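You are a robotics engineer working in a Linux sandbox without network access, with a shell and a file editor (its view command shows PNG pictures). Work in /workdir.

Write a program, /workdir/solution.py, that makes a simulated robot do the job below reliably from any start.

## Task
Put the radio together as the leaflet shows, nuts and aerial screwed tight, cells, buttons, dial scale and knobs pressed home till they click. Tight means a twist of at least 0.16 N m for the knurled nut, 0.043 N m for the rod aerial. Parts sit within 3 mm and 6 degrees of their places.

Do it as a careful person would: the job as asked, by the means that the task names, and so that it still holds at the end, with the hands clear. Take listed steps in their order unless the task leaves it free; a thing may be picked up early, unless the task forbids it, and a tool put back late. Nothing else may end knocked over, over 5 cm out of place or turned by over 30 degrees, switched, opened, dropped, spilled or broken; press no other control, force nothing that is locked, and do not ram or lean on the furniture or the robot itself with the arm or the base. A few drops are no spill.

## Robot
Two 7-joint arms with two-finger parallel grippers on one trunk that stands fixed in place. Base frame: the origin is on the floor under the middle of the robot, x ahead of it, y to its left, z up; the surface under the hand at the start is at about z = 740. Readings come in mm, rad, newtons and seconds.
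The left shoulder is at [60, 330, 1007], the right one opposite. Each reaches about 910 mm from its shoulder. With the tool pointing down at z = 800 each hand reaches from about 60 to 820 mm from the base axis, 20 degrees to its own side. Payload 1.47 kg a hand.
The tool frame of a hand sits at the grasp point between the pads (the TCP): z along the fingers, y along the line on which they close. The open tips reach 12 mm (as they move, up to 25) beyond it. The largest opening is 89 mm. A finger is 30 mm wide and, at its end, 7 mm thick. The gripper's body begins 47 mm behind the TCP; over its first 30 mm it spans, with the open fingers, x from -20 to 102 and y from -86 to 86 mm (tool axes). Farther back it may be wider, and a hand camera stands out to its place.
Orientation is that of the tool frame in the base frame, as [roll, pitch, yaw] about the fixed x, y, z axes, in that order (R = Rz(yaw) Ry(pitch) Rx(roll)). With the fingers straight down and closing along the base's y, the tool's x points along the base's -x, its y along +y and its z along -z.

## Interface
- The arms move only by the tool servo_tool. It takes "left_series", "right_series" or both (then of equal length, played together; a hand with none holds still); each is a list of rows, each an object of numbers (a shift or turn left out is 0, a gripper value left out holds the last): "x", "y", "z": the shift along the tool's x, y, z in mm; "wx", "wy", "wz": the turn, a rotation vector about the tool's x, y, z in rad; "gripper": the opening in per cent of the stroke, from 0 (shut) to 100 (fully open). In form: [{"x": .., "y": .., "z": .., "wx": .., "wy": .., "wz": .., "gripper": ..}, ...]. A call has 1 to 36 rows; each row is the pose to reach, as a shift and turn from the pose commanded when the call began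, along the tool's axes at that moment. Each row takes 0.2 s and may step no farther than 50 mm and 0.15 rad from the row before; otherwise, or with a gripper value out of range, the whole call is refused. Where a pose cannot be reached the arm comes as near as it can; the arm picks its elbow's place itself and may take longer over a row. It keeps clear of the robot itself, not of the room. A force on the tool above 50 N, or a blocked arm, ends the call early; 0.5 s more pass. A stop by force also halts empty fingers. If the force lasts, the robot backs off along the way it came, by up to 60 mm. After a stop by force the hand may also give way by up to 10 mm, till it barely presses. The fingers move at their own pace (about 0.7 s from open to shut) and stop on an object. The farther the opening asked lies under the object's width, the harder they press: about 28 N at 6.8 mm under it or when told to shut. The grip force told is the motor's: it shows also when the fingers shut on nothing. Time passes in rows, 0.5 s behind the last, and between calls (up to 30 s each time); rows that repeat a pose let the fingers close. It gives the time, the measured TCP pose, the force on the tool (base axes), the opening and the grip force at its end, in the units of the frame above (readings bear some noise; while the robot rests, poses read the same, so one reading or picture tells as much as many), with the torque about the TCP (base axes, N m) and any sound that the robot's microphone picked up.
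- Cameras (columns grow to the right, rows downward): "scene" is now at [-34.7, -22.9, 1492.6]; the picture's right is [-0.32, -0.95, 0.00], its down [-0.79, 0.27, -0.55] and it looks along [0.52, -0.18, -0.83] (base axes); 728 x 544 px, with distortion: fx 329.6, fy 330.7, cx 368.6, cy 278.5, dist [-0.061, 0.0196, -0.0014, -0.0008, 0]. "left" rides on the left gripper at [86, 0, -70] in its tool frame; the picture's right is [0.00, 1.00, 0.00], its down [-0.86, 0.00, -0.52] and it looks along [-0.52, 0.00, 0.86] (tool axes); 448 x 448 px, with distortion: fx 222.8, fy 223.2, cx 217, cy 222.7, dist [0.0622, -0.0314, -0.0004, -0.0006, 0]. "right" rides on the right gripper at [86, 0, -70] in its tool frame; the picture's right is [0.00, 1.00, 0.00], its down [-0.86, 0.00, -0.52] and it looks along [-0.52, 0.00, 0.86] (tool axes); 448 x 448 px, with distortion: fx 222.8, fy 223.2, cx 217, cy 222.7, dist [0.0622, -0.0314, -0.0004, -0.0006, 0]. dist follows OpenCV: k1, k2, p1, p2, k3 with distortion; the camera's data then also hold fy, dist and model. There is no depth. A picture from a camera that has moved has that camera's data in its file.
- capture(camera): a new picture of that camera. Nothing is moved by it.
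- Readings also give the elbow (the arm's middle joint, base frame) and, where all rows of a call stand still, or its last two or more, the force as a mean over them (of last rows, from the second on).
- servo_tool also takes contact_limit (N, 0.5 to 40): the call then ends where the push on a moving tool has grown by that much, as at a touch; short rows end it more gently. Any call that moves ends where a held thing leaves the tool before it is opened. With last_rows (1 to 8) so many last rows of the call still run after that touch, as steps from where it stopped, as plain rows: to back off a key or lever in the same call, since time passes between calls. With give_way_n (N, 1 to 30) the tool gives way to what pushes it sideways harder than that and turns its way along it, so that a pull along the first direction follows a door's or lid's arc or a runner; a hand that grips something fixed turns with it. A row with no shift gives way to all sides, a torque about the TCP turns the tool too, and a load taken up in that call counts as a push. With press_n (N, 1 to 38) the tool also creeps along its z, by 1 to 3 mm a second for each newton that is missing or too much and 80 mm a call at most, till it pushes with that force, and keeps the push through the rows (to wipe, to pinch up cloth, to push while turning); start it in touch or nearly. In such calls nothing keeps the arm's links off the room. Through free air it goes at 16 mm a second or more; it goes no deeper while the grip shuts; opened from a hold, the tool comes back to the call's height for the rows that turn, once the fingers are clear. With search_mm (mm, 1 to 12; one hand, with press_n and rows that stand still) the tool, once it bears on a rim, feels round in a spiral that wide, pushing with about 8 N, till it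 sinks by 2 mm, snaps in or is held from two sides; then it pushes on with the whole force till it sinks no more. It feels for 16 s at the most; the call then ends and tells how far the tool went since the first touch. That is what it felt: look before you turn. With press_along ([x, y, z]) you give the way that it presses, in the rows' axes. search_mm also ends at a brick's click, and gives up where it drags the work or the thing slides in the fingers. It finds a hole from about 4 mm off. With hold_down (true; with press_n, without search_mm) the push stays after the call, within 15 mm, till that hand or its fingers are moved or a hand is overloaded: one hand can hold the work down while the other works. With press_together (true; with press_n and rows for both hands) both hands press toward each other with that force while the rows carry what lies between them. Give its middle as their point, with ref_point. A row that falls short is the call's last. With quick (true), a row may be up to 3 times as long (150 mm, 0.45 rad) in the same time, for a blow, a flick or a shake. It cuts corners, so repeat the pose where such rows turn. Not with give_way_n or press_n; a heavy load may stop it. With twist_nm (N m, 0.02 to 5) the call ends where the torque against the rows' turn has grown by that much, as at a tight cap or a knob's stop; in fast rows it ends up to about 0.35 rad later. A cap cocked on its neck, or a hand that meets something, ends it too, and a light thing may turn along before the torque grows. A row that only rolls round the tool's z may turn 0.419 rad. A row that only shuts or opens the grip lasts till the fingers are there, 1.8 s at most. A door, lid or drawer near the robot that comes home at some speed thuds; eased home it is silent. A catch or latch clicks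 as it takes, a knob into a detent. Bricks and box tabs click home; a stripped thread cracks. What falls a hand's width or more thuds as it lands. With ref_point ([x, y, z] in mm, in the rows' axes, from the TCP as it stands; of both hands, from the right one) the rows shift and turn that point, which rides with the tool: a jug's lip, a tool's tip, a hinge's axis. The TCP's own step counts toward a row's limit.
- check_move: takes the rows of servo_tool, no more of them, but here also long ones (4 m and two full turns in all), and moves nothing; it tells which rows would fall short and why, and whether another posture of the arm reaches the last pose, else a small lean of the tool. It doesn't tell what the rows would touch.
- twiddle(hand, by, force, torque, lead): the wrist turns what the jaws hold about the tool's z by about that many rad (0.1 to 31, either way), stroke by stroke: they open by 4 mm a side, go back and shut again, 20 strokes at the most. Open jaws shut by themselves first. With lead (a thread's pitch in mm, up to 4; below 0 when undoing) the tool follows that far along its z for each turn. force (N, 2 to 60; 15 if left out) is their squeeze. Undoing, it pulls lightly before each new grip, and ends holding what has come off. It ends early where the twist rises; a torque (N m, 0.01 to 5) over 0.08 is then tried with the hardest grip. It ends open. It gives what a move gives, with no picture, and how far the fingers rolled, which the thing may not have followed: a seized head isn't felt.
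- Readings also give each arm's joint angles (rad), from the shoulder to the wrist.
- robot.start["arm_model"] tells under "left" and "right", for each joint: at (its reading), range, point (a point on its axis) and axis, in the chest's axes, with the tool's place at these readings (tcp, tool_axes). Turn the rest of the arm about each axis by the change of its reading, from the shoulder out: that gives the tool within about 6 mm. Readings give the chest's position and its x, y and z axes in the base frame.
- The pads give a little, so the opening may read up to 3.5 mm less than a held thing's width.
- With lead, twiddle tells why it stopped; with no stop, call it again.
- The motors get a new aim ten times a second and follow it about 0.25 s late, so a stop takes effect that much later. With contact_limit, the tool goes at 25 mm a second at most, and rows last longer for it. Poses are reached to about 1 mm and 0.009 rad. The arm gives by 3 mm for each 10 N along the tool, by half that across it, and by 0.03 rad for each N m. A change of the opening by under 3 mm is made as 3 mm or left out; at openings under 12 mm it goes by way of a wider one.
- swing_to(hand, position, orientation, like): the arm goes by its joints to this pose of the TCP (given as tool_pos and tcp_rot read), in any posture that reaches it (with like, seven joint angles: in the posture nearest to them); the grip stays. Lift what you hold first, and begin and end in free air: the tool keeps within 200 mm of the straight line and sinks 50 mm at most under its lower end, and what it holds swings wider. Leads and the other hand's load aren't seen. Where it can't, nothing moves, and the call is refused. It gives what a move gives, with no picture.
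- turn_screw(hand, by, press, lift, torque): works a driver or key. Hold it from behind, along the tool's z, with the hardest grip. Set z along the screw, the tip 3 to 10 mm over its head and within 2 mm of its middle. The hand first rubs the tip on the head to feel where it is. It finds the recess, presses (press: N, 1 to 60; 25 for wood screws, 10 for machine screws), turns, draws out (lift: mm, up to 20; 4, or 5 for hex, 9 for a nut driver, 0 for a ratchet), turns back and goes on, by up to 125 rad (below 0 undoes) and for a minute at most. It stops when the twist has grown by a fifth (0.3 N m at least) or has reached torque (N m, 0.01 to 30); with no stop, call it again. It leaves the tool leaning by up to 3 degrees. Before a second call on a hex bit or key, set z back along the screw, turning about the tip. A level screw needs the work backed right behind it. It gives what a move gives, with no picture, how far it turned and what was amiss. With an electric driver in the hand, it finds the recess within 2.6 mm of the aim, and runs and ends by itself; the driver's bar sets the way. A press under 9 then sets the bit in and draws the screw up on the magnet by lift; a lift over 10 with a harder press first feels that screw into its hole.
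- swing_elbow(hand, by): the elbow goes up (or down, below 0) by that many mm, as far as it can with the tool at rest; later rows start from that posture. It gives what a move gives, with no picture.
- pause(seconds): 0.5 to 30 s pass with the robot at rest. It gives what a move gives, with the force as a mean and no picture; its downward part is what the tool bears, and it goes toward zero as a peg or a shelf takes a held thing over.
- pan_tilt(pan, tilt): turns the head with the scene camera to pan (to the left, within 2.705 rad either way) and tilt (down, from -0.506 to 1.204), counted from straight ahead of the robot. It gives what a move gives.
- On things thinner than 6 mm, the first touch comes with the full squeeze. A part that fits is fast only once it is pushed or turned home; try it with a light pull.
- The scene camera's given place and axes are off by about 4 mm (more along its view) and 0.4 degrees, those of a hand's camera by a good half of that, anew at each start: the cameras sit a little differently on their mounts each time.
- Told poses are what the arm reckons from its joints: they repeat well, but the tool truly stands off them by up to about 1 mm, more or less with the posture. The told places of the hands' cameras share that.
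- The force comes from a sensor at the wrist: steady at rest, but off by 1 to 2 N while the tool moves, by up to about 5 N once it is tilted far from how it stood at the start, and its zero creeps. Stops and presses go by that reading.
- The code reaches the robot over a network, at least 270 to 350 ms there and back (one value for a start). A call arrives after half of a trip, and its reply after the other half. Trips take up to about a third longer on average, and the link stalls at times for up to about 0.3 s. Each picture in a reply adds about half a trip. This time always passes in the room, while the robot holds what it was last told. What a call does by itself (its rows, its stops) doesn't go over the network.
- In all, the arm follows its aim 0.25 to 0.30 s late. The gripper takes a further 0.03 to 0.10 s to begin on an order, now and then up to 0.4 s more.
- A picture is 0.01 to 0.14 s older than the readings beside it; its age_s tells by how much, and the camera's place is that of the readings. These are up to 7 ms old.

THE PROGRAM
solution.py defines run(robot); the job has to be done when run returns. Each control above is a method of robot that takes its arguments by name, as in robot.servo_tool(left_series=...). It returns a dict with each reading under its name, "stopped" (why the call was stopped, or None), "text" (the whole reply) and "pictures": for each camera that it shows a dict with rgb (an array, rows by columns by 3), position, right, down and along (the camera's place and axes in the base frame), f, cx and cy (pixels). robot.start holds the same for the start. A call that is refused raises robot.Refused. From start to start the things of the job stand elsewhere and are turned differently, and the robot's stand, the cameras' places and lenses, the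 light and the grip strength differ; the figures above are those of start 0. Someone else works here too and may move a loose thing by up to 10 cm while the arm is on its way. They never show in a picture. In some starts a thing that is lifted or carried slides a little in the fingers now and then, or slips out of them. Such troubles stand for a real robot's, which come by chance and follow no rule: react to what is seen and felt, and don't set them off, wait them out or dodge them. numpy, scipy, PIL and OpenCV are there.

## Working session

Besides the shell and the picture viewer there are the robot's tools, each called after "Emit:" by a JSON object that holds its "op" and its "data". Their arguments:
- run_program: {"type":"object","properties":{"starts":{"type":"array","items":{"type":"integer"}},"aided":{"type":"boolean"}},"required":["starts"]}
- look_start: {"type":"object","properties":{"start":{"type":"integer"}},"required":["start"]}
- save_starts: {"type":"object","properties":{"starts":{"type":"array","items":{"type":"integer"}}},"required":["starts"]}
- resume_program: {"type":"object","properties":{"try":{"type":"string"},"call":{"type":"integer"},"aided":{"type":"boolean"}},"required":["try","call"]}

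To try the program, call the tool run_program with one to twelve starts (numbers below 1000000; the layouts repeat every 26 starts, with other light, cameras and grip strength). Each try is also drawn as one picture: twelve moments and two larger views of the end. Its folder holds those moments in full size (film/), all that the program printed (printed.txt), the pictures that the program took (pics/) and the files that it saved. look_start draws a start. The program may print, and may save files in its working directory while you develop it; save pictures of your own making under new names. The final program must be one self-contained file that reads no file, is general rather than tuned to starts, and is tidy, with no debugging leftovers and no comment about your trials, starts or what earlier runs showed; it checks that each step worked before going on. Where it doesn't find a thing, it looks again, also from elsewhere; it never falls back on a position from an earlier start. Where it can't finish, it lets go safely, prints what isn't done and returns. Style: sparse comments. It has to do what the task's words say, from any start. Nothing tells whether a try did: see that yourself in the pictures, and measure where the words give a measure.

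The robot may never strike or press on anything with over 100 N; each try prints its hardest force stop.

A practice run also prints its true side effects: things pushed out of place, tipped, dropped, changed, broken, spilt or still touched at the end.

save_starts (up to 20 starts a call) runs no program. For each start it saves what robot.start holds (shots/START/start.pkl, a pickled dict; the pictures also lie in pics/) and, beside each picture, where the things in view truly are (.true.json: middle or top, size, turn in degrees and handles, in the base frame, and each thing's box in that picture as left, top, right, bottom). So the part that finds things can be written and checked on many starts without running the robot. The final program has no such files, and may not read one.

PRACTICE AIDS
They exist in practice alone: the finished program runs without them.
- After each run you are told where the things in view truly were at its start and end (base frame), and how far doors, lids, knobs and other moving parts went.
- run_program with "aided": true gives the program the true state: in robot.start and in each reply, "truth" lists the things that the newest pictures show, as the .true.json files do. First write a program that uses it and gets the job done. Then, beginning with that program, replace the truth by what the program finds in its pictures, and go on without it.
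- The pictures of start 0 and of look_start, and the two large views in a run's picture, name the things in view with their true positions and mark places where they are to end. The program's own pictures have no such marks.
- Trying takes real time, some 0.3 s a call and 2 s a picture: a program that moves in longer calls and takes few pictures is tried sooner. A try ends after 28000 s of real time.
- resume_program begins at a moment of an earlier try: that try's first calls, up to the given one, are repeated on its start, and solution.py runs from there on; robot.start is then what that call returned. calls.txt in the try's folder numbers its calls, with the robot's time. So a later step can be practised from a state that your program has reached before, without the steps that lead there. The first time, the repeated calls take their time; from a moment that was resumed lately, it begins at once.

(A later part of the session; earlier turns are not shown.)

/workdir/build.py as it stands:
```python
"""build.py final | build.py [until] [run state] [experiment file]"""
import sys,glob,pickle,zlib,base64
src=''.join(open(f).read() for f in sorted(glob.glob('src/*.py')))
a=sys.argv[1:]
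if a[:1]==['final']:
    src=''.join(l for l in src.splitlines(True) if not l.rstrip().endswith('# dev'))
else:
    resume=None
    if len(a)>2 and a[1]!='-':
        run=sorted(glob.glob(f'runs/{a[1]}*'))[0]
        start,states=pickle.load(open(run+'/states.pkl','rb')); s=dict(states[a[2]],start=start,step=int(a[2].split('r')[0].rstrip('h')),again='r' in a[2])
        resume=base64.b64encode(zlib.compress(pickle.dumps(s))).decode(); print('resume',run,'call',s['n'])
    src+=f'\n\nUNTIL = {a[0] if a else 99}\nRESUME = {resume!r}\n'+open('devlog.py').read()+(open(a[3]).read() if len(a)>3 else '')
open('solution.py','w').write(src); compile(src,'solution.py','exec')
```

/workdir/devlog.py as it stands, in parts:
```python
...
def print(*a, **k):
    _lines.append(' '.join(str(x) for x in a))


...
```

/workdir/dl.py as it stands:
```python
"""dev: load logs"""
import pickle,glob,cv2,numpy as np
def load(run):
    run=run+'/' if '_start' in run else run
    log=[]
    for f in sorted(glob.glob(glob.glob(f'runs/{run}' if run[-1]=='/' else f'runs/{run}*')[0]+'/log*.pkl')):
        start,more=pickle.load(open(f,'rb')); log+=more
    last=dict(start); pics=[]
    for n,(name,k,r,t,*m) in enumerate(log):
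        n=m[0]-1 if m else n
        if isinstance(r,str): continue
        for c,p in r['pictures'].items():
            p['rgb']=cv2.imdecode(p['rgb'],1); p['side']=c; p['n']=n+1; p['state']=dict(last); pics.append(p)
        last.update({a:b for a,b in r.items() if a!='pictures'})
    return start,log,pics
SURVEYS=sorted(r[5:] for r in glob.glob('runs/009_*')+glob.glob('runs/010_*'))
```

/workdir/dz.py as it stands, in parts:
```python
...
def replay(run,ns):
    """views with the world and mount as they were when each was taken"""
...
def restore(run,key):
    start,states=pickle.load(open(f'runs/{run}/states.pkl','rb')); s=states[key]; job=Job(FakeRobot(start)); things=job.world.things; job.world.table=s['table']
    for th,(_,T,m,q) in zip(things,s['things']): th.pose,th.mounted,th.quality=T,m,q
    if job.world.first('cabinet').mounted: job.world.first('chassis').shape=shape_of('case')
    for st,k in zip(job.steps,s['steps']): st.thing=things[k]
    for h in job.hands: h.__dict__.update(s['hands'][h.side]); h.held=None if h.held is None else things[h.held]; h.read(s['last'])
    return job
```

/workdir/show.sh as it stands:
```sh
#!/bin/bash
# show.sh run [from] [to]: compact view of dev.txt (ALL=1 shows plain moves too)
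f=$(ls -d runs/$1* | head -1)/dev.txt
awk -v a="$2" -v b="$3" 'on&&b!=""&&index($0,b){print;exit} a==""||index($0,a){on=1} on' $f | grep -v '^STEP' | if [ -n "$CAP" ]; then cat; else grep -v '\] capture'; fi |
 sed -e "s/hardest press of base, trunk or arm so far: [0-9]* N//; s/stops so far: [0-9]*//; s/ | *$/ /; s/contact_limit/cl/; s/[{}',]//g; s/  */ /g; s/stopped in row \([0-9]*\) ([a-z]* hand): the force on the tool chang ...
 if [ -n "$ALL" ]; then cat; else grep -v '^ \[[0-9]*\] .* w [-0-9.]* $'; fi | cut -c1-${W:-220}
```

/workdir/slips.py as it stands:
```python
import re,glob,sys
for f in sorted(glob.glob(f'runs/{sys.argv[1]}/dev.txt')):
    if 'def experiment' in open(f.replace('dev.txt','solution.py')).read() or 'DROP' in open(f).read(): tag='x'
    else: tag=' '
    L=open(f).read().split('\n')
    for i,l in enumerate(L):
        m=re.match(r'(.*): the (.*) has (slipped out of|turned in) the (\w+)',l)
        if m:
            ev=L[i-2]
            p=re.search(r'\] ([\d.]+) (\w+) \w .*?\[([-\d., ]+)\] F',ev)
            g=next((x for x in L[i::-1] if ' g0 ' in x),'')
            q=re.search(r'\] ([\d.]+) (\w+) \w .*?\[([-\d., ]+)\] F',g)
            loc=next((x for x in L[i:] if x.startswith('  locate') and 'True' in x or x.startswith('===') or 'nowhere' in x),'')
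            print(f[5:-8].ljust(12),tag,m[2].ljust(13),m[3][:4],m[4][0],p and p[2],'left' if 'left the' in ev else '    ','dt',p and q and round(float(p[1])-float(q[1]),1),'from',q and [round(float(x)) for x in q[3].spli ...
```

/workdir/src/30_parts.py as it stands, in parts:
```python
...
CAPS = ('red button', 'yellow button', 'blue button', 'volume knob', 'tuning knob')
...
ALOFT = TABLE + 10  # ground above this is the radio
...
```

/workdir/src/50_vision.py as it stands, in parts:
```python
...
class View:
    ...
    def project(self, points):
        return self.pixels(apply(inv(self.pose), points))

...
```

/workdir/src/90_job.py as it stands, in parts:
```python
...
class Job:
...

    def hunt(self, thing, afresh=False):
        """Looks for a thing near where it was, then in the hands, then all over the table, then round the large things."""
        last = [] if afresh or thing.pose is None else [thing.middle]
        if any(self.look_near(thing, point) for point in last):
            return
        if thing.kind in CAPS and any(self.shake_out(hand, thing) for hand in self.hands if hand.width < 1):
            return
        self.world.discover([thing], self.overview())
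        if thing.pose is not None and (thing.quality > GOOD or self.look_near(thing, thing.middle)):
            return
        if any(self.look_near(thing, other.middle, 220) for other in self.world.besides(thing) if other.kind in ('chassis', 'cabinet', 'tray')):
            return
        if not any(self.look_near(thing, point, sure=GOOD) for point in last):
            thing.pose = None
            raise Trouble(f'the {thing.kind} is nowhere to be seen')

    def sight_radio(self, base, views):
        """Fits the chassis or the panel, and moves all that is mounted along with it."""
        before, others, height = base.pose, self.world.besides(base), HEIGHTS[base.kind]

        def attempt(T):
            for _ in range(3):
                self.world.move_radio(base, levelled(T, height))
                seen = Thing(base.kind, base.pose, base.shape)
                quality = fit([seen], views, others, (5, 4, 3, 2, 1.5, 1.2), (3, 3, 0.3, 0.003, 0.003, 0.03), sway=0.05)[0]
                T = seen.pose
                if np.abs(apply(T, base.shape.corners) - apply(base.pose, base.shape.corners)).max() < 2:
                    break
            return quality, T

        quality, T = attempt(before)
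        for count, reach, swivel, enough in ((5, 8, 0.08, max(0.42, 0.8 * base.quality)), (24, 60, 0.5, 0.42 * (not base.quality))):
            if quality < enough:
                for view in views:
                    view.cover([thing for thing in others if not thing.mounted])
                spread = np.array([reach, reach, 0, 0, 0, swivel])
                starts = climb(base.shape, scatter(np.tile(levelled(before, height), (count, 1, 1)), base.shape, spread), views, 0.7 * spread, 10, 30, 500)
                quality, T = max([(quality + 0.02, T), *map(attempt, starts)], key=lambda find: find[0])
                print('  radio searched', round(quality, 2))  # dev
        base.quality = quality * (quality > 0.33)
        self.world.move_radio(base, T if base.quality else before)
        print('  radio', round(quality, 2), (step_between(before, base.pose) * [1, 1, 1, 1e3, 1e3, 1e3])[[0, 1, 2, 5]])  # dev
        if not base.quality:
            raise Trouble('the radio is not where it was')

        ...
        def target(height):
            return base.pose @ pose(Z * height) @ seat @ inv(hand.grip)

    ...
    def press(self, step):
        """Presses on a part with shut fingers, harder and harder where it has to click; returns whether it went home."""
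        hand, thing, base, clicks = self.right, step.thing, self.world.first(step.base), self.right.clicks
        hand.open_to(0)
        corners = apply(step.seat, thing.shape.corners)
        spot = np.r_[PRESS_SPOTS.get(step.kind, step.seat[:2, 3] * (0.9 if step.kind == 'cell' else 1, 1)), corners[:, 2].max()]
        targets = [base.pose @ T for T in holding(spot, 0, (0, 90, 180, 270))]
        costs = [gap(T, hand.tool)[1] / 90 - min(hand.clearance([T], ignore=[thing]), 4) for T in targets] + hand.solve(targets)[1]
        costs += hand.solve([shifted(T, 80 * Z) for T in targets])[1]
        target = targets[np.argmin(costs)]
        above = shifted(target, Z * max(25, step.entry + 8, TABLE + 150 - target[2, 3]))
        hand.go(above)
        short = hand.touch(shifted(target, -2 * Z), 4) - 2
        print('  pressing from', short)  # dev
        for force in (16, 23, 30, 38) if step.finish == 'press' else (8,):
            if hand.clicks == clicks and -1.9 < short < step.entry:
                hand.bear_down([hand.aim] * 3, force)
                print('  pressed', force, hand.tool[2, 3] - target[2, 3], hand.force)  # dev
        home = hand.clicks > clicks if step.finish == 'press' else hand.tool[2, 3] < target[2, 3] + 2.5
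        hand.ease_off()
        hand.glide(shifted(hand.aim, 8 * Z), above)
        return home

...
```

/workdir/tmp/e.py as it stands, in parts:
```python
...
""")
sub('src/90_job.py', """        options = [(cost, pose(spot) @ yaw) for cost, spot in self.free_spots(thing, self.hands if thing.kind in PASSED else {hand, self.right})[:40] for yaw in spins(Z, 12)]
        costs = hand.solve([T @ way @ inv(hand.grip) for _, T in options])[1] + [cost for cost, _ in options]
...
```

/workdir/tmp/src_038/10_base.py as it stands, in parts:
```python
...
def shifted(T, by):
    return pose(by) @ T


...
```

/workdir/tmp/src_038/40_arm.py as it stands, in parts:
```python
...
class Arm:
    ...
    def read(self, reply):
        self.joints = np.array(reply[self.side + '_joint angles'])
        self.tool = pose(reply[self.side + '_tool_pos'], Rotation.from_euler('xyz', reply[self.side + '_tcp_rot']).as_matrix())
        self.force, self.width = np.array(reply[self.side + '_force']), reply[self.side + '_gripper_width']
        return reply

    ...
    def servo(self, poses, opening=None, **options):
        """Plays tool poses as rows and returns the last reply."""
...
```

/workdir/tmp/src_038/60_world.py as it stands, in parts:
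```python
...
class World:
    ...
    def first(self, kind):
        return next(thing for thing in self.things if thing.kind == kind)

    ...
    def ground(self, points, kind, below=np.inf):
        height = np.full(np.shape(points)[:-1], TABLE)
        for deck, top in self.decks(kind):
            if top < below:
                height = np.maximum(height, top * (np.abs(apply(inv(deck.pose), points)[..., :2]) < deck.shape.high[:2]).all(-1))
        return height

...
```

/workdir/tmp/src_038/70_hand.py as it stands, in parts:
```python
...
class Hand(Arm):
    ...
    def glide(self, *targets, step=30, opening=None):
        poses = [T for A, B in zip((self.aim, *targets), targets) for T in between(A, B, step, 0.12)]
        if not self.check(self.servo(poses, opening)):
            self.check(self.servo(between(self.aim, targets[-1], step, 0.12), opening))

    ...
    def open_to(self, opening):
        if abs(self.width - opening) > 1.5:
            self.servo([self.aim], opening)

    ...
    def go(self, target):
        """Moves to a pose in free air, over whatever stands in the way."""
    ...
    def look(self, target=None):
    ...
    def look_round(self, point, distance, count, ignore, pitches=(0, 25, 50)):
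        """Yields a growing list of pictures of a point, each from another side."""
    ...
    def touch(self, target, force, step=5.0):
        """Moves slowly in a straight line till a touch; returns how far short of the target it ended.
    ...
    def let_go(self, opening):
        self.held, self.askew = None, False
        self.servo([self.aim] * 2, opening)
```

```bash
cd /workdir && cat src/70_hand.py | sed -n 1,260p; grep -n "def touch" -A22 src/40_arm.py; for f in runs/03[6-9]*/dev.txt runs/040*/dev.txt; do awk -v f=$f '/^=== /{k=$3} /pressing from/{if(k!="cell"&&k!="red"&&k!="yellow"&&k!="blue"&&k!="dial"&&k!="volume"&&k!="tuning")print f,k,$3}' $f; done; for f in runs/03[68]*/dev.txt runs/040*/dev.txt; do awk '/^=== /{k=$3} /inspect/{if(k=="transformer")printf "%s/%s ", $2,$3}' $f; done
```

```text
# ---------------------------------------------------------------- hands

Hold = collections.namedtuple('Hold', 'cost hand tool part width opening')


def upward(tool):
    """The way out of a grip that is closest to straight up."""
    return unit(Z - tool[:3, 1] * tool[2, 1])


class Hand(Arm):
    """An arm that knows the table: it keeps clear of things, looks at them and carries them."""

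    def __init__(self, robot, side, world):
        self.world, self.held, self.grip, self.held_width, self.other = world, None, None, 0, None
        self.clicks, self.tare, self.askew = 0, np.zeros(3), False
        super().__init__(robot, side)
        self.park = tool_pose((300, 430, 1060), 20) if side == 'left' else tool_pose((330, -640, 1060), -30)

    def read(self, reply):
        super().read(reply)
        self.clicks += any(sound in str(reply.get('heard')) for sound in ('snap', 'click'))
        self.leant = 'leant on' in reply['text']
        if self.held:
            self.held.pose = self.tool @ self.grip
        return reply

    def solve(self, targets, near=None, slack=0.15):
        """As for an arm, without the postures in which the wrist or the forearm would meet something."""
        angles, strain = super().solve(targets, near, slack)
        _, axes, points = self.forward(angles)
        low = np.flatnonzero(np.isfinite(strain) & (points[:, 5, 2] < TABLE + 270))
        for back, aside in ((0, -20), (0, 20), (80, 0), (160, 0)) if len(low) else ():
            room = self.world.distances(points[low, 5] - axes[low, 4] * back + axes[low, 5] * aside, self.world.besides(self.held))
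            strain[low[room < 70 - 60 * slack]] = np.inf
        return angles, strain

    def body(self):
        return [Thing('hand', self.tool, shape) for shape in (fingers(round(max(self.width, 0))), WRIST)]

    def surroundings(self, *without):
        return self.world.besides(self.held, *without) + (self.other.body() if self.other.held else [])

    def clearance(self, poses, opening=None, ignore=(), limit=30.0):
        shapes = fingers(round(max(self.width, 0) if opening is None else opening)), WRIST
        points = [shape.face for shape in shapes] + [shape.corners for shape in shapes]
        if self.held and opening is None:
            points += [apply(self.grip, self.held.shape.face[:800]), apply(self.grip, self.held.shape.corners)]
        points, things = np.concatenate(points).astype(np.float32), self.surroundings(*ignore)
        for T in poses:
            if limit > -2:
                limit = self.world.clearance(apply(T, points), things, limit)
        return limit

    def check_load(self, reply):
        if self.held and (self.width < self.held_width - max(1.0, min(4, self.held_width / 2)) or 'left the' in str(reply['stopped'])):
            self.call('pause', seconds=0.8)
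            kind, self.held_width, self.askew = self.held.kind, self.width, self.width > 1
            self.held = self.held if self.askew else None
            raise Trouble(f'the {kind} has {"turned in" if self.askew else "slipped out of"} the {self.side} hand')

    def check(self, reply):
        """Whether a free move got to its end; raises where it met something or the load is gone."""
        self.check_load(reply)
        if reply['stopped'] and 'left the' not in reply['stopped']:
            raise Trouble(f'the {self.side} hand was stopped: {reply["stopped"]}')
        return not reply['stopped']

    def glide(self, *targets, step=30, opening=None):
        poses = [T for A, B in zip((self.aim, *targets), targets) for T in between(A, B, step, 0.12)]
        if not self.check(self.servo(poses, opening)):
            self.check(self.servo(between(self.aim, targets[-1], step, 0.12), opening))

    def approach(self, target, opening=None):
        """A straight move that feels its way where room gets short."""
        poses = [self.aim, *between(self.aim, target)]
        room = [self.clearance([T], opening, limit=7) for T in poses]
        tight = next((k for k, free in enumerate(room) if free < room[0] - 2), None)
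        if tight is None:
            return self.glide(target, step=35, opening=opening)
        print('  tight', np.round(room))  # dev
        self.glide(poses[tight - 1], opening=opening)
        if self.touch(target, 6) > 3:
            self.glide(poses[tight - 1])
            raise Trouble(f'the {self.side} hand met something on its way')

    def creep(self, target):
        """A short move, with the arm's lag made up for."""
        if gap(self.aim, target)[0] > 12:
            raise Trouble('the place has moved away under the hand')
        self.glide(target, step=3)
        miss = step_between(self.tool, target) * (1, 1, 0, 0, 0, 0)
        if np.linalg.norm(miss) > 0.55:
            self.glide(nudged(self.aim, 0.8 * miss))

    def open_to(self, opening):
        if abs(self.width - opening) > 1.5:
            self.servo([self.aim], opening)

    def posture(self, target):
        """Joint angles for a pose, near the present ones where that strains the arm no more than need be."""
        (fresh, fresh_strain), (near, near_strain) = self.solve(target, None, 0.28), self.solve(target, self.joints, 0.28)
        if np.isinf(min(fresh_strain[0], near_strain[0])):
            raise Trouble(f'the {self.side} hand cannot reach {target[:3, 3].round()}')
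        return near[0] if near_strain[0] < fresh_strain[0] + 0.5 else fresh[0]

    def raised(self, T, joints, height):
        """The pose lifted to a height and moved in or out as far as reach asks, with its joint angles."""
        if T[2, 3] >= height:
            return T, joints
        inward = (self.shoulder - T[:3, 3]) * (1, 1, 0)
        inward = unit(inward) * np.sign(np.linalg.norm(inward) - 450)
        poses = [shifted(T, Z * (height - T[2, 3]) + inward * d) for d in (0, 15, 30, 50, 80, 120)]
        angles, strain = self.solve(poses, joints)
        best = np.argmin(strain + 0.1 * np.arange(len(poses)))
        return poses[best], angles[best]

    def route(self, target, goal, height):
        """The poses and joint angles by which to swing to a target at a height, and the tool's path through them."""
        (A, start), (B, end) = stops = [self.raised(self.tool, self.joints, height), self.raised(target, goal, height)]
        middle = self.forward((start + end)[None] / 2)[0][0]
        if np.linalg.norm((middle - (A + B) / 2)[:3, 3]) > 110:
            stops.insert(1, self.raised(middle, (start + end) / 2, height))
        angles = [np.linspace(a, b, 3 + int(np.abs(b - a).max() * 5 + gap(S, T)[0] / 25)) for (S, a), (T, b) in zip(stops, stops[1:])]
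        return stops, self.forward(np.concatenate(angles))[0]

    def go(self, target):
        """Moves to a pose in free air, over whatever stands in the way."""
        goal = self.posture(target)
        if not self.other.held and np.linalg.norm(self.other.tool[:3, 3] - target[:3, 3]) < 500 and target is not self.park:
            self.other.rest()
        margin = min(12, self.clearance([self.tool, target]) - 1.5)
        if np.abs(goal - self.joints).max() < 0.5 and self.clearance(between(self.tool, target)) > margin:
            return self.approach(target)
        for height in range(870, 1100, 30):
            ((A, _), *stops), path = self.route(target, goal, height)
            B, free = stops[-1][0], self.clearance(path) > 22
            if free and self.clearance(between(self.tool, A, 15) + between(B, target, 15)) > margin:
                break
        free or print('  UNFREE')  # dev
        if not free:
            stops, path = stops[-1:], []
        if A is not self.tool:
            self.approach(A)
        try:
            for T, joints in stops:
                self.check(self.swing(T, joints))
        except Refusal:
            self.glide(*path[1:-1], B)
        if B is not target:
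            self.approach(target)

    def rest(self):
        if gap(self.tool, self.park)[0] > 20:
            self.go(self.park)

    def look(self, target=None):
        if target is not None:
            self.go(target)
        view = View(self, self.robot.capture(camera=self.side)['pictures'][self.side])
        self.tool = view.tool
        if self.held:
            self.held.pose = self.tool @ self.grip
        return view

    def viewpoints(self, point, distance, pitches, ignore):
        """Reachable poses with the point in the clear half of the picture, the handiest first, each with its line of sight."""
        poses = [tool_pose(point, a, p) @ pose(-MOUNT[:3, 3] - distance * unit(np.array([-0.38, 0, 1]))) for p in pitches for a in range(0, 360, 30)]
        angles, strain = self.solve(poses)
        cost = strain + 0.08 * np.abs(angles - self.joints).max(1)
        for k in np.argsort(cost)[:np.isfinite(cost).sum()]:
            eye = (poses[k] @ MOUNT)[:3, 3]
            blocked = any(thing.shape.hides(apply(inv(thing.pose), [point]), apply(inv(thing.pose), eye))[0] for thing in self.world.besides(*ignore))
            if not blocked and self.clearance([poses[k]]) > 15:
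                yield poses[k], unit(eye - point)

    def look_round(self, point, distance, count, ignore, pitches=(0, 25, 50)):
        """Yields a growing list of pictures of a point, each from another side."""
        views, sights = [], []
        for _ in range(count):
            options = self.viewpoints(point, distance, pitches, ignore)
            target, sight = next(((T, s) for T, s in options if all(s @ other < 0.91 for other in sights)), (None, Z))
            if target is not None or not views:
                views.append(self.look(target))
                sights.append(sight)
                yield views

    def best_hold(self, offers, near=None, suits=None, ignore=()):
        """The best of (cost, tool pose, part pose, width) that is in reach, has room for the fingers and has not failed twice, or None."""
        if not offers:
            return None
        angles, strain = self.solve([offer[1] for offer in offers])
        costs = strain + [cost + (self.world.doubt * RANDOM.random() if near is None else min(sum(gap(near, tool)), 40) / 16) for cost, tool, _, _ in offers]
        failed = np.array([sum(np.less(gap(offer[1], T), (8, 18)).all() for T in self.world.failures) for offer in offers])
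        costs += np.where(failed < 2, 2.0 * failed, np.inf)
        best, least = None, np.inf
        for k in np.argsort(costs)[:200]:
            if costs[k] >= least:
                break
            _, tool, part, width = offers[k]
            if suits and not suits(inv(tool) @ part, width):
                continue
            for play in (18, 10, 6):
                opening = min(width + play, STROKE)
                way = [shifted(tool, upward(tool) * d) for d in (6, 18, 36, 60)]
                room = self.clearance(way, opening, ignore, 2.5 * self.clearance([tool], opening, ignore, 1.2))
                cost = costs[k] + (18 - play) / 12 + (3 - room) / 2 + 8 * (room < 0.5)
                if room > -2 and cost < least and np.isfinite(self.solve(way[-1], angles[k])[1][0]):
                    best, least = Hold(cost, self, tool, part, width, opening), cost
                if room > 2.5:
                    break
        return best

    def touch(self, target, force, step=5.0):
        """Moves slowly in a straight line till a touch; returns how far short of the target it ended.

        A stop that leaves no force on the tool counts only once the hand gets no farther."""
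        way, self.tare, short = unit(target[:3, 3] - self.aim[:3, 3]), self.force, np.inf
        while True:
            reply = self.servo(between(self.aim, target, step), contact_limit=force)
            self.check_load(reply)
            before, short = short, (target[:3, 3] - self.tool[:3, 3]) @ way
            if self.leant:
                return np.inf
            if not reply['stopped'] or short < 2.5 or short > before - 1.5 or (self.tare - self.force) @ way > 1.5:
                return short

    def push_way(self):
        """The way to press for a plumb force, since the arm gives outward under load."""
        return unit(0.4 * unit((self.shoulder - self.aim[:3, 3]) * (1, 1, 0)) - Z)

    def bear_down(self, poses, force):
        return self.servo(poses, press_n=force, press_along=(self.push_way() @ self.aim[:3, :3]).tolist())

    def ease_off(self):
        """Takes back a push, which outlasts its call."""
        for _ in range(4):
            if self.force[2] > 2.5:
                self.servo([shifted(self.aim, -(0.55 * self.force[2] + 1) * self.push_way())])

    def close_on(self, thing, hold):
        """Shuts the fingers, which centre and square the part between them."""
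        self.servo([self.aim] * 2, 0)
        if not -3.5 < self.width - hold.width < 2.5:
            raise Trouble(f'the fingers found {self.width} mm, not the {thing.kind}')
        grip = inv(hold.tool) @ hold.part
        miss = step_between(np.eye(4), inv(self.tool) @ hold.tool) * (1, 0, 1, 0, 1, 0)
        self.held, self.grip, self.held_width = thing, nudged(np.eye(4), miss) @ grip, self.width
        thing.pose = self.tool @ self.grip

    def lift(self):
        """Lifts what the fingers have closed on, after a light pull where it might be fast to the radio."""
        start, up, thing = self.aim, upward(self.aim), self.held
        if self.world.ground(thing.middle, thing.kind) > ALOFT:
            self.glide(shifted(start, up * 4))
            print('  pull', self.tare[2] - self.force[2])  # dev
            if self.tare[2] - self.force[2] > (3.7 if thing.kind in ('cabinet', 'panel') else 2.4):
                self.glide(start)
                self.let_go(self.width + 5)
                self.glide(shifted(start, up * 50))
runs/036_start35/dev.txt amplifier 0.06813137955396087
runs/036_start35/dev.txt tuner -0.39150138281740965
runs/036_start37/dev.txt amplifier 0.4368964554947752
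runs/036_start48/dev.txt tuner 0.4668761631488678
runs/036_start49/dev.txt tuner 0.22141884408699752
runs/036_start50/dev.txt amplifier -0.3550639142906675
runs/038_start72/dev.txt speaker 0.34604385332352194
runs/038_start73/dev.txt speaker 0.550443921723172
runs/040_start76/dev.txt amplifier 0.14332462246568412
0.66/1.8 0.69/1.8 0.53/1.8 0.7/1.9 0.57/1.9 0.63/1.9 0.62/1.8 0.38/1.8 0.65/1.9 0.61/1.8 0.6/1.9 0.71/1.9 0.55/1.8 0.54/1.9 0.59/1.8 0.61/1.9 0.61/1.9 0.74/1.5 0.65/1.5 0.7/1.5 0.66/1.5 0.66/1.5 0.63/1.5 0.56/1.5 0.6/1.5 
```

```bash
cd /workdir && W=170 ./show.sh 039_start70 | head -70; grep -n "ALOFT =\|^DECKS" src/*.py; sed -n 260,300p src/70_hand.py
```

```text
 locate transformer True 0.5 [565.68 -285.5 757.28] moved [-25.1 -4.91 -3.45] tilt 90.0 BARE
 locate transformer True 0.58 [565.51 -285.5 757.28] moved [-25.28 -4.9 -3.45] tilt 90.0 BARE
=== 0 transformer at call 57
 fetch transformer 
 locate transformer True 0.45 [564.99 -286.07 757.28] moved [-0.52 -0.57 0.] tilt 90.0 BARE
 tight [7. 7. 6. 0.]
 pull 1.0
 fetch transformer 
 locate transformer True 0.62 [357.68 -3.07 746.55] moved [-2.32 -3.07 0.] tilt 90.0 
 [95] 201.2 servo l 8 cl: 2.5 [368.8 -15.2 770.1] F [-0.2 -0.1 0.2] w 24.0 TOUCH 8
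 locate transformer True 0.66 [362.75 -4.13 750.9] moved [2.75 -4.13 0.] tilt 0.0 
 load kept 0.41 [0.12 0.09 0.1 -0.01 -0. 0.24]
 radio searched 0.59
 radio 0.59 [-6.73 7.9 0.02 -43.7]
 load kept 0.30 [0.05 -0.1 0.04 0.05 0.05 -0.05]
 radio 0.54 [-0.36 -0.02 0.34 0.44]
 at entry 0 0 [-0.78 0.02 0.62 0.62 3.99 2.97]
 [120] 246.9 servo r 5 cl: 5 [585.6 -267.5 793.8] F [0.2 -0.1 0.4] w 12.8 TOUCH 5
 [121] 248.5 servo r 3 cl: 5 [586.3 -267.2 793.4] F [0.0 0.0 0.1] w 12.8 TOUCH 3
 down 2.5 [-0.4 0.62 2.51 -2.58 -6.02 -5.02] [0. 0. 0.1]
 load kept 0.35 [0.05 -0.06 0.04 0.07 0.03 -0.12]
 radio 0.54 [-0.01 0.73 -0.21 1.65]
 at entry 1.2 0 [1.48 -0.1 0.56 -1.34 3.47 1.45]
 [126] 254.8 servo r 5 cl: 5 [584.9 -268.0 793.5] F [-0.2 -0.1 0.5] w 12.8 TOUCH 5
 [127] 256.4 servo r 3 cl: 5 [585.0 -267.9 793.5] F [-0.2 0.0 0.5] w 12.8 TOUCH 3
 down 2.8 [1.08 -0.51 2.76 0.85 1.47 1.44] [-0.2 0. 0.5]
 load kept 0.34 [0.05 -0.05 0.04 -0.19 0.04 0.02]
 radio 0.54 [-0.56 0.05 -0.05 4.94]
 at entry -1.2 0 [-1.01 0.09 0.47 0.88 3.53 -3.53]
 [132] 262.3 servo r 5 cl: 5 [585.0 -265.8 798.2] F [-0.3 -0.1 0.5] w 12.8 TOUCH 4
 [133] 263.9 servo r 5 cl: 5 [585.1 -265.8 798.2] F [-0.2 0.1 -0.1] w 12.8 TOUCH 4
 down 7.5 [-0.91 0.39 7.47 0.88 3.53 -3.53] [-0.2 0.1 -0.1]
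 load kept 0.33 [-0.02 -0.03 -0.02 -0.2 0.04 0.08]
 radio 0.53 [-0.04 -0.02 0.11 0.04]
 at entry 0 1 [0.08 -1.21 0.58 -2.56 -6.37 5.37]
 [138] 269.7 servo r 5 cl: 5 [582.8 -266.8 797.5] F [-0.4 0.1 -0.3] w 12.8 TOUCH 4
 [139] 271.8 servo r 5 cl: 5 [583.5 -266.6 793.3] F [-0.6 -0.1 0.5] w 12.8 TOUCH 5
 [140] 273.3 servo r 2 cl: 5 [583.9 -267.1 793.4] F [-0.5 0.0 0.1] w 12.8 TOUCH 2
 down 2.6 [0.36 -0.71 2.58 2.61 1.63 -3.64] [-0.5 0. 0.1]
 load kept 0.35 [0.05 0.04 0.04 -0.13 0.04 0.19]
 radio 0.55 [-0.95 0.71 0.1 3.47]
 at entry 0 -1 [0.08 0.69 0.11 2.04 3.17 1.69]
 [145] 279.6 servo r 5 cl: 5 [584.7 -265.6 793.2] F [-0.1 -0.1 0.2] w 12.8 TOUCH 5
 [146] 281.2 servo r 2 cl: 5 [584.6 -265.7 793.2] F [-0.3 0.0 -0.2] w 12.8 TOUCH 2
 down 2.2 [-0.32 1.08 2.21 2.05 2.17 1.69] [-0.3 0. -0.2]
 load kept 0.35 SLID 0.46 [0.03 0.17 6.2 0.19 -0.01 0.1]
 radio 0.54 [0.55 1.04 -0.06 -0.6]
 at entry 2.4 0 [1.95 -0.2 -0.02 -1.21 -5.71 2.21]
 down -1.8 [2.45 -0.5 -1.82 -1.21 -5.71 2.21] [-0.3 0.7 -0.3]
 radio 0.6 [-0.11 -1.22 -0.09 2.04]
 inspect 0.54 1.5 [0.1 0.27 -0.01 -1.6 3.09 0.65]
=== 1 speaker at call 154
 locate speaker True 0.64 [754.7 110.79 755.71] moved [0.46 -3.64 -0.5] tilt 8.7 
 meet 0.996862270905068 [440.15 -137.36 974.17] [0.43 -0.75 -0.5] [-0.87 -0.5 0.] [0.13 0.48 -0.87 -0.1 0.88 0.47]
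 [167] 320.0 swing l [738.6 60.5 878.5] F [0.0 5.3 -2.6] w 0.0 heard: thud | stopped (left hand): the held thing left the tool the measured one
speaker: the speaker has slipped out of the left hand
 locate speaker True 0.7 [747.35 69.77 755.75] moved [8.52 24.9 5.75] tilt 8.8 
 locate speaker True 0.6 [747.87 66.05 756.36] moved [0.52 -3.72 0.61] tilt 9.6 
 meet 0.9851278367402133 [440.57 -137.8 973.82] [0.43 -0.75 -0.5] [-0.87 -0.5 0.] [0.13 0.47 -0.87 -0.08 0.88 0.46]
 passed [-1.81 -1.18 0.04 -22.81 42.25 1.8]
 load kept 0.32 SLID 0.61 free 0.71 [-0.68 0.07 2.98 -0.85 -38.91 -6.41]
 radio 0.63 [-0.02 -0.03 0.29 -0.84]
 load kept 0.66 [-0. 0. -0. -0.31 0.16 -0.24]
 radio 0.63 [-0.23 -0.04 0.03 1.09]
 at entry 0 0 [-0.17 0.05 -0.2 -2.89 2.26 0.35]
 down -0.5 [0.23 -0.02 -0.5 -2.9 0.26 0.27] [-0.7 0.2 1.5]
 radio 0.63 [0.25 -0.14 -0.16 0.38]
 inspect 0.67 2.0 [0.02 0.43 0.18 -22.41 0.66 0.05]
src/30_parts.py:105:DECKS = {'tray': 8, 'chassis': 11, 'panel': 9.2}
src/30_parts.py:106:ALOFT = TABLE + 10  # ground above this is the radio
                self.glide(shifted(start, up * 50))
                raise Stuck(f'the {thing.kind} is fast to the radio')
        self.glide(*(shifted(start, up * height) for height in (4, 12, 40)))

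    def let_go(self, opening):
        self.held, self.askew = None, False
        self.servo([self.aim] * 2, opening)
```

```bash
cd /workdir && cat > g5.py <<'E'
from dz import *
import os,re
for d in sorted(glob.glob('runs/03[0-8]*')+glob.glob('runs/040*')):
    run=os.path.basename(d)
    if not os.path.exists(d+'/states.pkl'): continue
    start,states=pickle.load(open(d+'/states.pkl','rb'))
    keys=[k for k in states if 'r' in k][:2]
    if not keys: continue
    try: _,log,pics=dl.load(run)
    except Exception as e: continue
    for k in keys:
        job=restore(run,k); n=states[k]['n']
        ns=[p['n'] for p in pics if p['n']>n and p['side']=='right'][:1]
        w,arms,vs=replay(run,ns); w.table=job.world.table; job.world=w
        base=w.first('panel' if w.first('panel').mounted else 'chassis'); base.quality=.5
        if not vs or base.pose is None: continue
        x,y=vs[0].project(base.middle)
        if not(80<x<370 and 40<y<260): continue
        print(run,k,base.kind,end=' ')
        try: job.sight_radio(base,vs)
        except Trouble as t: print(t)
E
python3 g5.py
```

```text
032_start43 10r1 panel   radio searched 0.25
  radio 0.25 [ 0. -0.  0. -0.]
the radio is not where it was
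033_start29 4r1 chassis   radio 0.48 [-1.3  -3.01  0.18 -5.92]
036_start35 16r1 panel   radio 0.76 [0.17 0.03 0.07 0.17]
038_start70 0r1 chassis   radio 0.59 [ 0.22  0.06 -0.15  0.43]
040_start63 0r1 chassis   radio 0.63 [-0.16 -0.09 -0.06 -0.27]
040_start63 0r2 chassis   radio 0.61 [ 3.62 -0.15  0.03 -0.82]
```

```bash
cd /workdir && cp -r src tmp/src_040 && cat ed.py && python3 - <<'E'
f='src/90_job.py'; s=open(f).read()
def sub(a,b):
    global s
    assert s.count(a)==1,a
    s=s.replace(a,b)
sub('''    def hunt(self, thing, afresh=False):
''','''    def feel_for(self, step):
        """Whether the fingers find the transformer in its pocket, where it shows grey on grey."""
        hand, chassis, hold = self.right, self.world.first('chassis'), step.seat @ step.holds[0]
        hand.open_to(step.width + 7)
        self.sight_radio(chassis, [hand.look(chassis.pose @ shifted(hold, 117 * Z))])
        hand.go(above := chassis.pose @ shifted(hold, 112 * Z))
        if hand.touch(chassis.pose @ hold, 4) < 2.5:
            hand.servo([hand.aim] * 2, 0)
        if found := abs(hand.width - step.width) < 3:
            step.thing.pose = chassis.pose @ step.seat
        print('  felt', hand.width)  # dev
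        hand.let_go(step.width + 7)
        hand.glide(shifted(hand.aim, 8 * Z), above)
        return found

    def hunt(self, thing, afresh=False):
''')
sub('''        if thing.kind in CAPS and any(self.shake_out''','''        if thing.kind == 'transformer' and any(self.world.ground(point, thing.kind) > ALOFT for point in last) and self.feel_for(self.steps[0]):
            return
        if thing.kind in CAPS and any(self.shake_out''')
sub('''        if not base.quality:
            *_, views = self.right.look_round(base.middle, 300''','''        if not base.quality or any(self.world.ground(T[:3, 3], step.kind) > ALOFT for T in self.world.failures[-1:]):
            *_, views = self.right.look_round(base.middle, 300''')
open(f,'w').write(s)
E
python3 build.py 1 040_start63 0r2
```

```text
import os
def sub(f,a,b,n=1):
    f=f if os.path.exists(f) else [g for g in ('src/'+x for x in os.listdir('src')) if g[4:].startswith(f)][0]
    s=open(f).read(); assert s.count(a)>=1,(f,a); assert n==0 or s.count(a)==1,('many',f,a); open(f,'w').write(s.replace(a,b))

def block(f,start,end,new):
    f=[g for g in ('src/'+x for x in os.listdir('src')) if g[4:].startswith(f)][0]
    s=open(f).read(); a=s.index(start); b=s.index(end,a+1) if end else len(s); open(f,'w').write(s[:a]+new+s[b:])
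resume runs/040_start63 call 85
```

Emit:
{"op": "resume_program", "data": {"try": "040_start63", "call": 85, "aided": true}}

```text
start 63: the program ran to its end; ended at 218 s after 21 calls; force stops 0; side effects: none; picture: runs/041_start63/film.png
truly, at the start (base frame, mm): radio chassis middle [608.0, -351.0, 796.0], turned 66.0 degrees; transformer middle [339.0, 0.0, 751.0], turned -53.0 degrees; square speaker middle [691.0, 173.0, 750.0], turned -99.0 degrees; amplifier board middle [699.0, -20.0, 783.0], turned -90.0 degrees; tuner board middle [700.0, -96.0, 778.0], turned -90.0 degrees; ferrite rod middle [338.0, 130.0, 746.0], turned -44.0 degrees; radio cabinet middle [753.0, -603.0, 784.0], turned 124.0 degrees; control panel middle [561.0, -611.0, 750.0], turned 58.0 degrees; carrying handle middle [395.0, -331.0, 758.0], turned -45.0 degrees; radio cell middle [524.0, -49.0, 761.0], turned 20.0 degrees; radio cell middle [639.0, -145.0, 761.0], turned -73.0 degrees; radio cell middle [412.0, -86.0, 753.0], turned 107.0 degrees; knurled nut middle [770.0, 29.0, 746.0], turned -67.0 degrees; knurled nut middle [555.0, -220.0, 746.0], turned -145.0 degrees; red band button middle [498.0, -235.0, 746.0], turned -10.0 degrees; yellow band button middle [784.0, -151.0, 746.0], turned -49.0 degrees
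truly, at the end (base frame, mm): radio chassis middle [611.0, -351.0, 796.0], turned 66.0 degrees; transformer middle [593.0, -389.0, 762.0], turned -114.0 degrees; square speaker middle [691.0, 173.0, 750.0], turned -99.0 degrees; amplifier board middle [699.0, -20.0, 783.0], turned -90.0 degrees; tuner board middle [700.0, -96.0, 778.0], turned -90.0 degrees; ferrite rod middle [338.0, 130.0, 746.0], turned -44.0 degrees; radio cabinet middle [753.0, -603.0, 784.0], turned 124.0 degrees; control panel middle [561.0, -611.0, 750.0], turned 58.0 degrees; carrying handle middle [395.0, -331.0, 758.0], turned -45.0 degrees; radio cell middle [524.0, -49.0, 761.0], turned 20.0 degrees; radio cell middle [639.0, -145.0, 761.0], turned -73.0 degrees; radio cell middle [412.0, -86.0, 753.0], turned 107.0 degrees; knurled nut middle [770.0, 29.0, 746.0], turned -67.0 degrees; knurled nut middle [555.0, -220.0, 746.0], turned -145.0 degrees; red band button middle [498.0, -235.0, 746.0], turned -10.0 degrees; yellow band button middle [784.0, -151.0, 746.0], turned -49.0 degrees
1 done;  ; real 47 cpu 5 MB 152 calls 106 in calls 42
```

```bash
cd /workdir && ALL=1 W=150 ./show.sh 041_start63; python3 slips.py '040*'; for s in 61 62 64 74 76; do echo "--- $s"; grep -n -B0 -A14 "slipped\|cannot reach" runs/040_start$s/dev.txt | grep -v "\] capture\|servo\|swing" | cut -c1-130 | head -16; done
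```

```text
 [86] 176.3 servo r 3 [567.3 -384.8 899.3] F [0.9 -1.0 -0.4] w 30.8 
 [87] 178.4 swing r [593.8 -387.7 934.1] F [-0.2 0.0 0.5] w 30.8 
 locate transformer False
 [89] 182.9 swing r [587.8 -394.4 934.2] F [0.1 -0.1 0.5] w 30.8 
 locate transformer False
 [91] 189.7 swing r [587.3 -382.4 934.2] F [0.0 -0.1 -0.1] w 30.8 
 locate transformer False
 [93] 193.0 servo r 1 g20 [587.3 -382.3 934.2] F [0.0 -0.1 0.3] w 20.0 
 [94] 194.8 servo r 4 [587.9 -391.6 907.3] F [0.1 -0.3 0.5] w 20.0 
 radio 0.65 [3. -0.08 0.09 -1.34]
 [96] 196.5 servo r 1 [591.0 -392.0 902.4] F [0.1 0.0 0.3] w 20.0 
 [97] 201.9 servo r 23 cl: 4 [590.7 -391.8 790.7] F [0.0 -0.2 0.1] w 20.0 
 [98] 203.4 servo r 2 g0 [590.7 -391.9 790.9] F [0.1 -0.2 0.2] w 12.8 
 felt 12.8
 [99] 204.9 servo r 2 g20 [590.7 -391.9 790.9] F [-0.3 -0.3 -0.1] w 20.0 
 [100] 206.9 servo r 5 [590.1 -391.9 902.5] F [-0.1 -0.5 -0.2] w 20.0 
=== 0 transformer at call 100
 [101] 208.1 servo r 1 g0 [590.5 -391.9 902.8] F [0.0 -0.2 -0.1] w 0.0 
 [102] 209.3 servo r 1 [592.6 -389.0 890.3] F [0.2 0.0 0.2] w 0.0 
 [103] 213.9 servo r 19 cl: 4 [592.1 -388.5 796.8] F [-0.6 -0.4 3.5] w 0.0 
 pressing from -0.3305825055715559
 [104] 215.4 servo r 3 press_n: 8 [592.2 -388.5 796.8] F [-2.5 0.0 8.9] w 0.0 
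 pressed 8 -0.3305825055715559 [-2.5 0. 8.9]
 [105] 216.5 servo r 1 [593.1 -388.7 796.6] F [-0.9 -0.4 1.6] w 0.0 
 [106] 218.1 servo r 4 [590.8 -388.0 890.9] F [-0.3 -0.3 0.0] w 0.0 
040_start61    amplifier     slip r servo      dt 1.5 from [656, -11, 827] at [654, -11, 866]  True 0.53 [646.71 -9.65 787.53] moved [-5.04 1.19 29.53] tilt 18.7 
040_start63    transformer   slip r servo left dt 11.4 from [341, -2, 780] at [588, -392, 842]  True 0.38 [ 588.49 -386.78 769.29] moved [-1.08 1.47 8.38] tilt 100.7 BARE
040_start64    cell          slip r servo left dt 3.9 from [357, -152, 774] at [358, -153, 900]  True 0.63 [ 258.44 -141.68 752.44] moved [-100.52 10.97 2.44] tilt 0.0 
040_start64    nut           slip l servo left dt 3.4 from [660, 126, 768] at [659, 127, 870]  True 0.62 [685.99 177.59 747.23] moved [27.55 50.64 -2.77] tilt 175.8 
040_start74    panel         slip r servo left dt 3.3 from [464, -511, 776] at [464, -510, 929]  True 0.8 [ 444.07 -506.71 750. ] moved [ 7.28 -1.73 0. ] tilt 0.0 
040_start76    tuner         slip r servo left dt 1.7 from [655, -139, 817] at [652, -139, 857]  True 0.41 [ 652.33 -136.86 779.21] moved [ 1.4 1.86 21.21] tilt 1.3 
040_start76    nut           slip r servo left dt 3.1 from [596, -421, 770] at [595, -421, 894]  True 0.71 [ 595.33 -424.51 746.55] moved [-0.16 -3.7 -3.45] tilt 0.0 
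--- 61
166:amplifier: the amplifier has slipped out of the right hand
172-  locate amplifier True 0.53 [646.71  -9.65 787.53] moved [-5.04  1.19 29.53] tilt 18.7 
175-  locate amplifier True 0.65 [645.94  -9.79 788.93] moved [-5.81  1.06 30.93] tilt 18.6 
--- 62
615:nut: the right hand cannot reach [ 707. -119.  819.]
620-  locate nut True 0.62 [ 695.79 -119.39  748.39] moved [-0.35  0.77 -1.61] tilt 21.4 
623-  locate nut True 0.72 [ 695.93 -119.87  748.3 ] moved [-0.21  0.28 -1.7 ] tilt 19.2 
624-  fetch nut 
--- 64
292:cell: the cell has slipped out of the right hand
297-  locate cell True 0.63 [ 258.44 -141.68  752.44] moved [-100.52   10.97    2.44] tilt 0.0 
303-  locate cell True 0.77 [ 258.52 -141.66  752.44] moved [0.08 0.02 0.  ] tilt 0.0 
--
593:nut: the nut has slipped out of the left hand
597-  locate nut True 0.62 [685.99 177.59 747.23] moved [27.55 50.64 -2.77] tilt 175.8 
600-  locate nut True 0.63 [687.66 176.91 747.17] moved [29.22 49.96 -2.83] tilt 180.0 
601-  fetch nut 
--- 74
439:panel: the panel has slipped out of the right hand
444-  locate panel True 0.8 [ 444.07 -506.71  750.  ] moved [ 7.28 -1.73  0.  ] tilt 0.0 
452-  locate panel True 0.82 [ 444.47 -507.02  750.  ] moved [ 0.39 -0.32  0.  ] tilt 0.0 
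--- 76
283:tuner: the tuner has slipped out of the right hand
286-  locate tuner False
289-  locate tuner True 0.41 [ 652.33 -136.86  779.21] moved [ 1.4   1.86 21.21] tilt 1.3 
297-  locate tuner True 0.56 [ 654.15 -136.75  777.99] moved [ 1.82  0.11 -1.21] tilt 4.6 
--
635:nut: the nut has slipped out of the right hand
638-  locate nut True 0.71 [ 595.33 -424.51  746.55] moved [-0.16 -3.7  -3.45] tilt 0.0 
645-  locate nut True 0.63 [ 595.42 -424.66  746.55] moved [ 0.09 -0.15  0.  ] tilt 0.0 
```

```bash
cd /workdir && python3 - <<'E'
from ed import *
sub('90',"else hand.tool[2, 3] < target[2, 3] + 2.5","else -1.9 < hand.tool[2, 3] - target[2, 3] < 2.5")
E
python3 build.py; df -h . | tail -1; du -sh runs
```

```text
/dev/vda        252G  7.9G   74G  10% /
6.3G	runs
```

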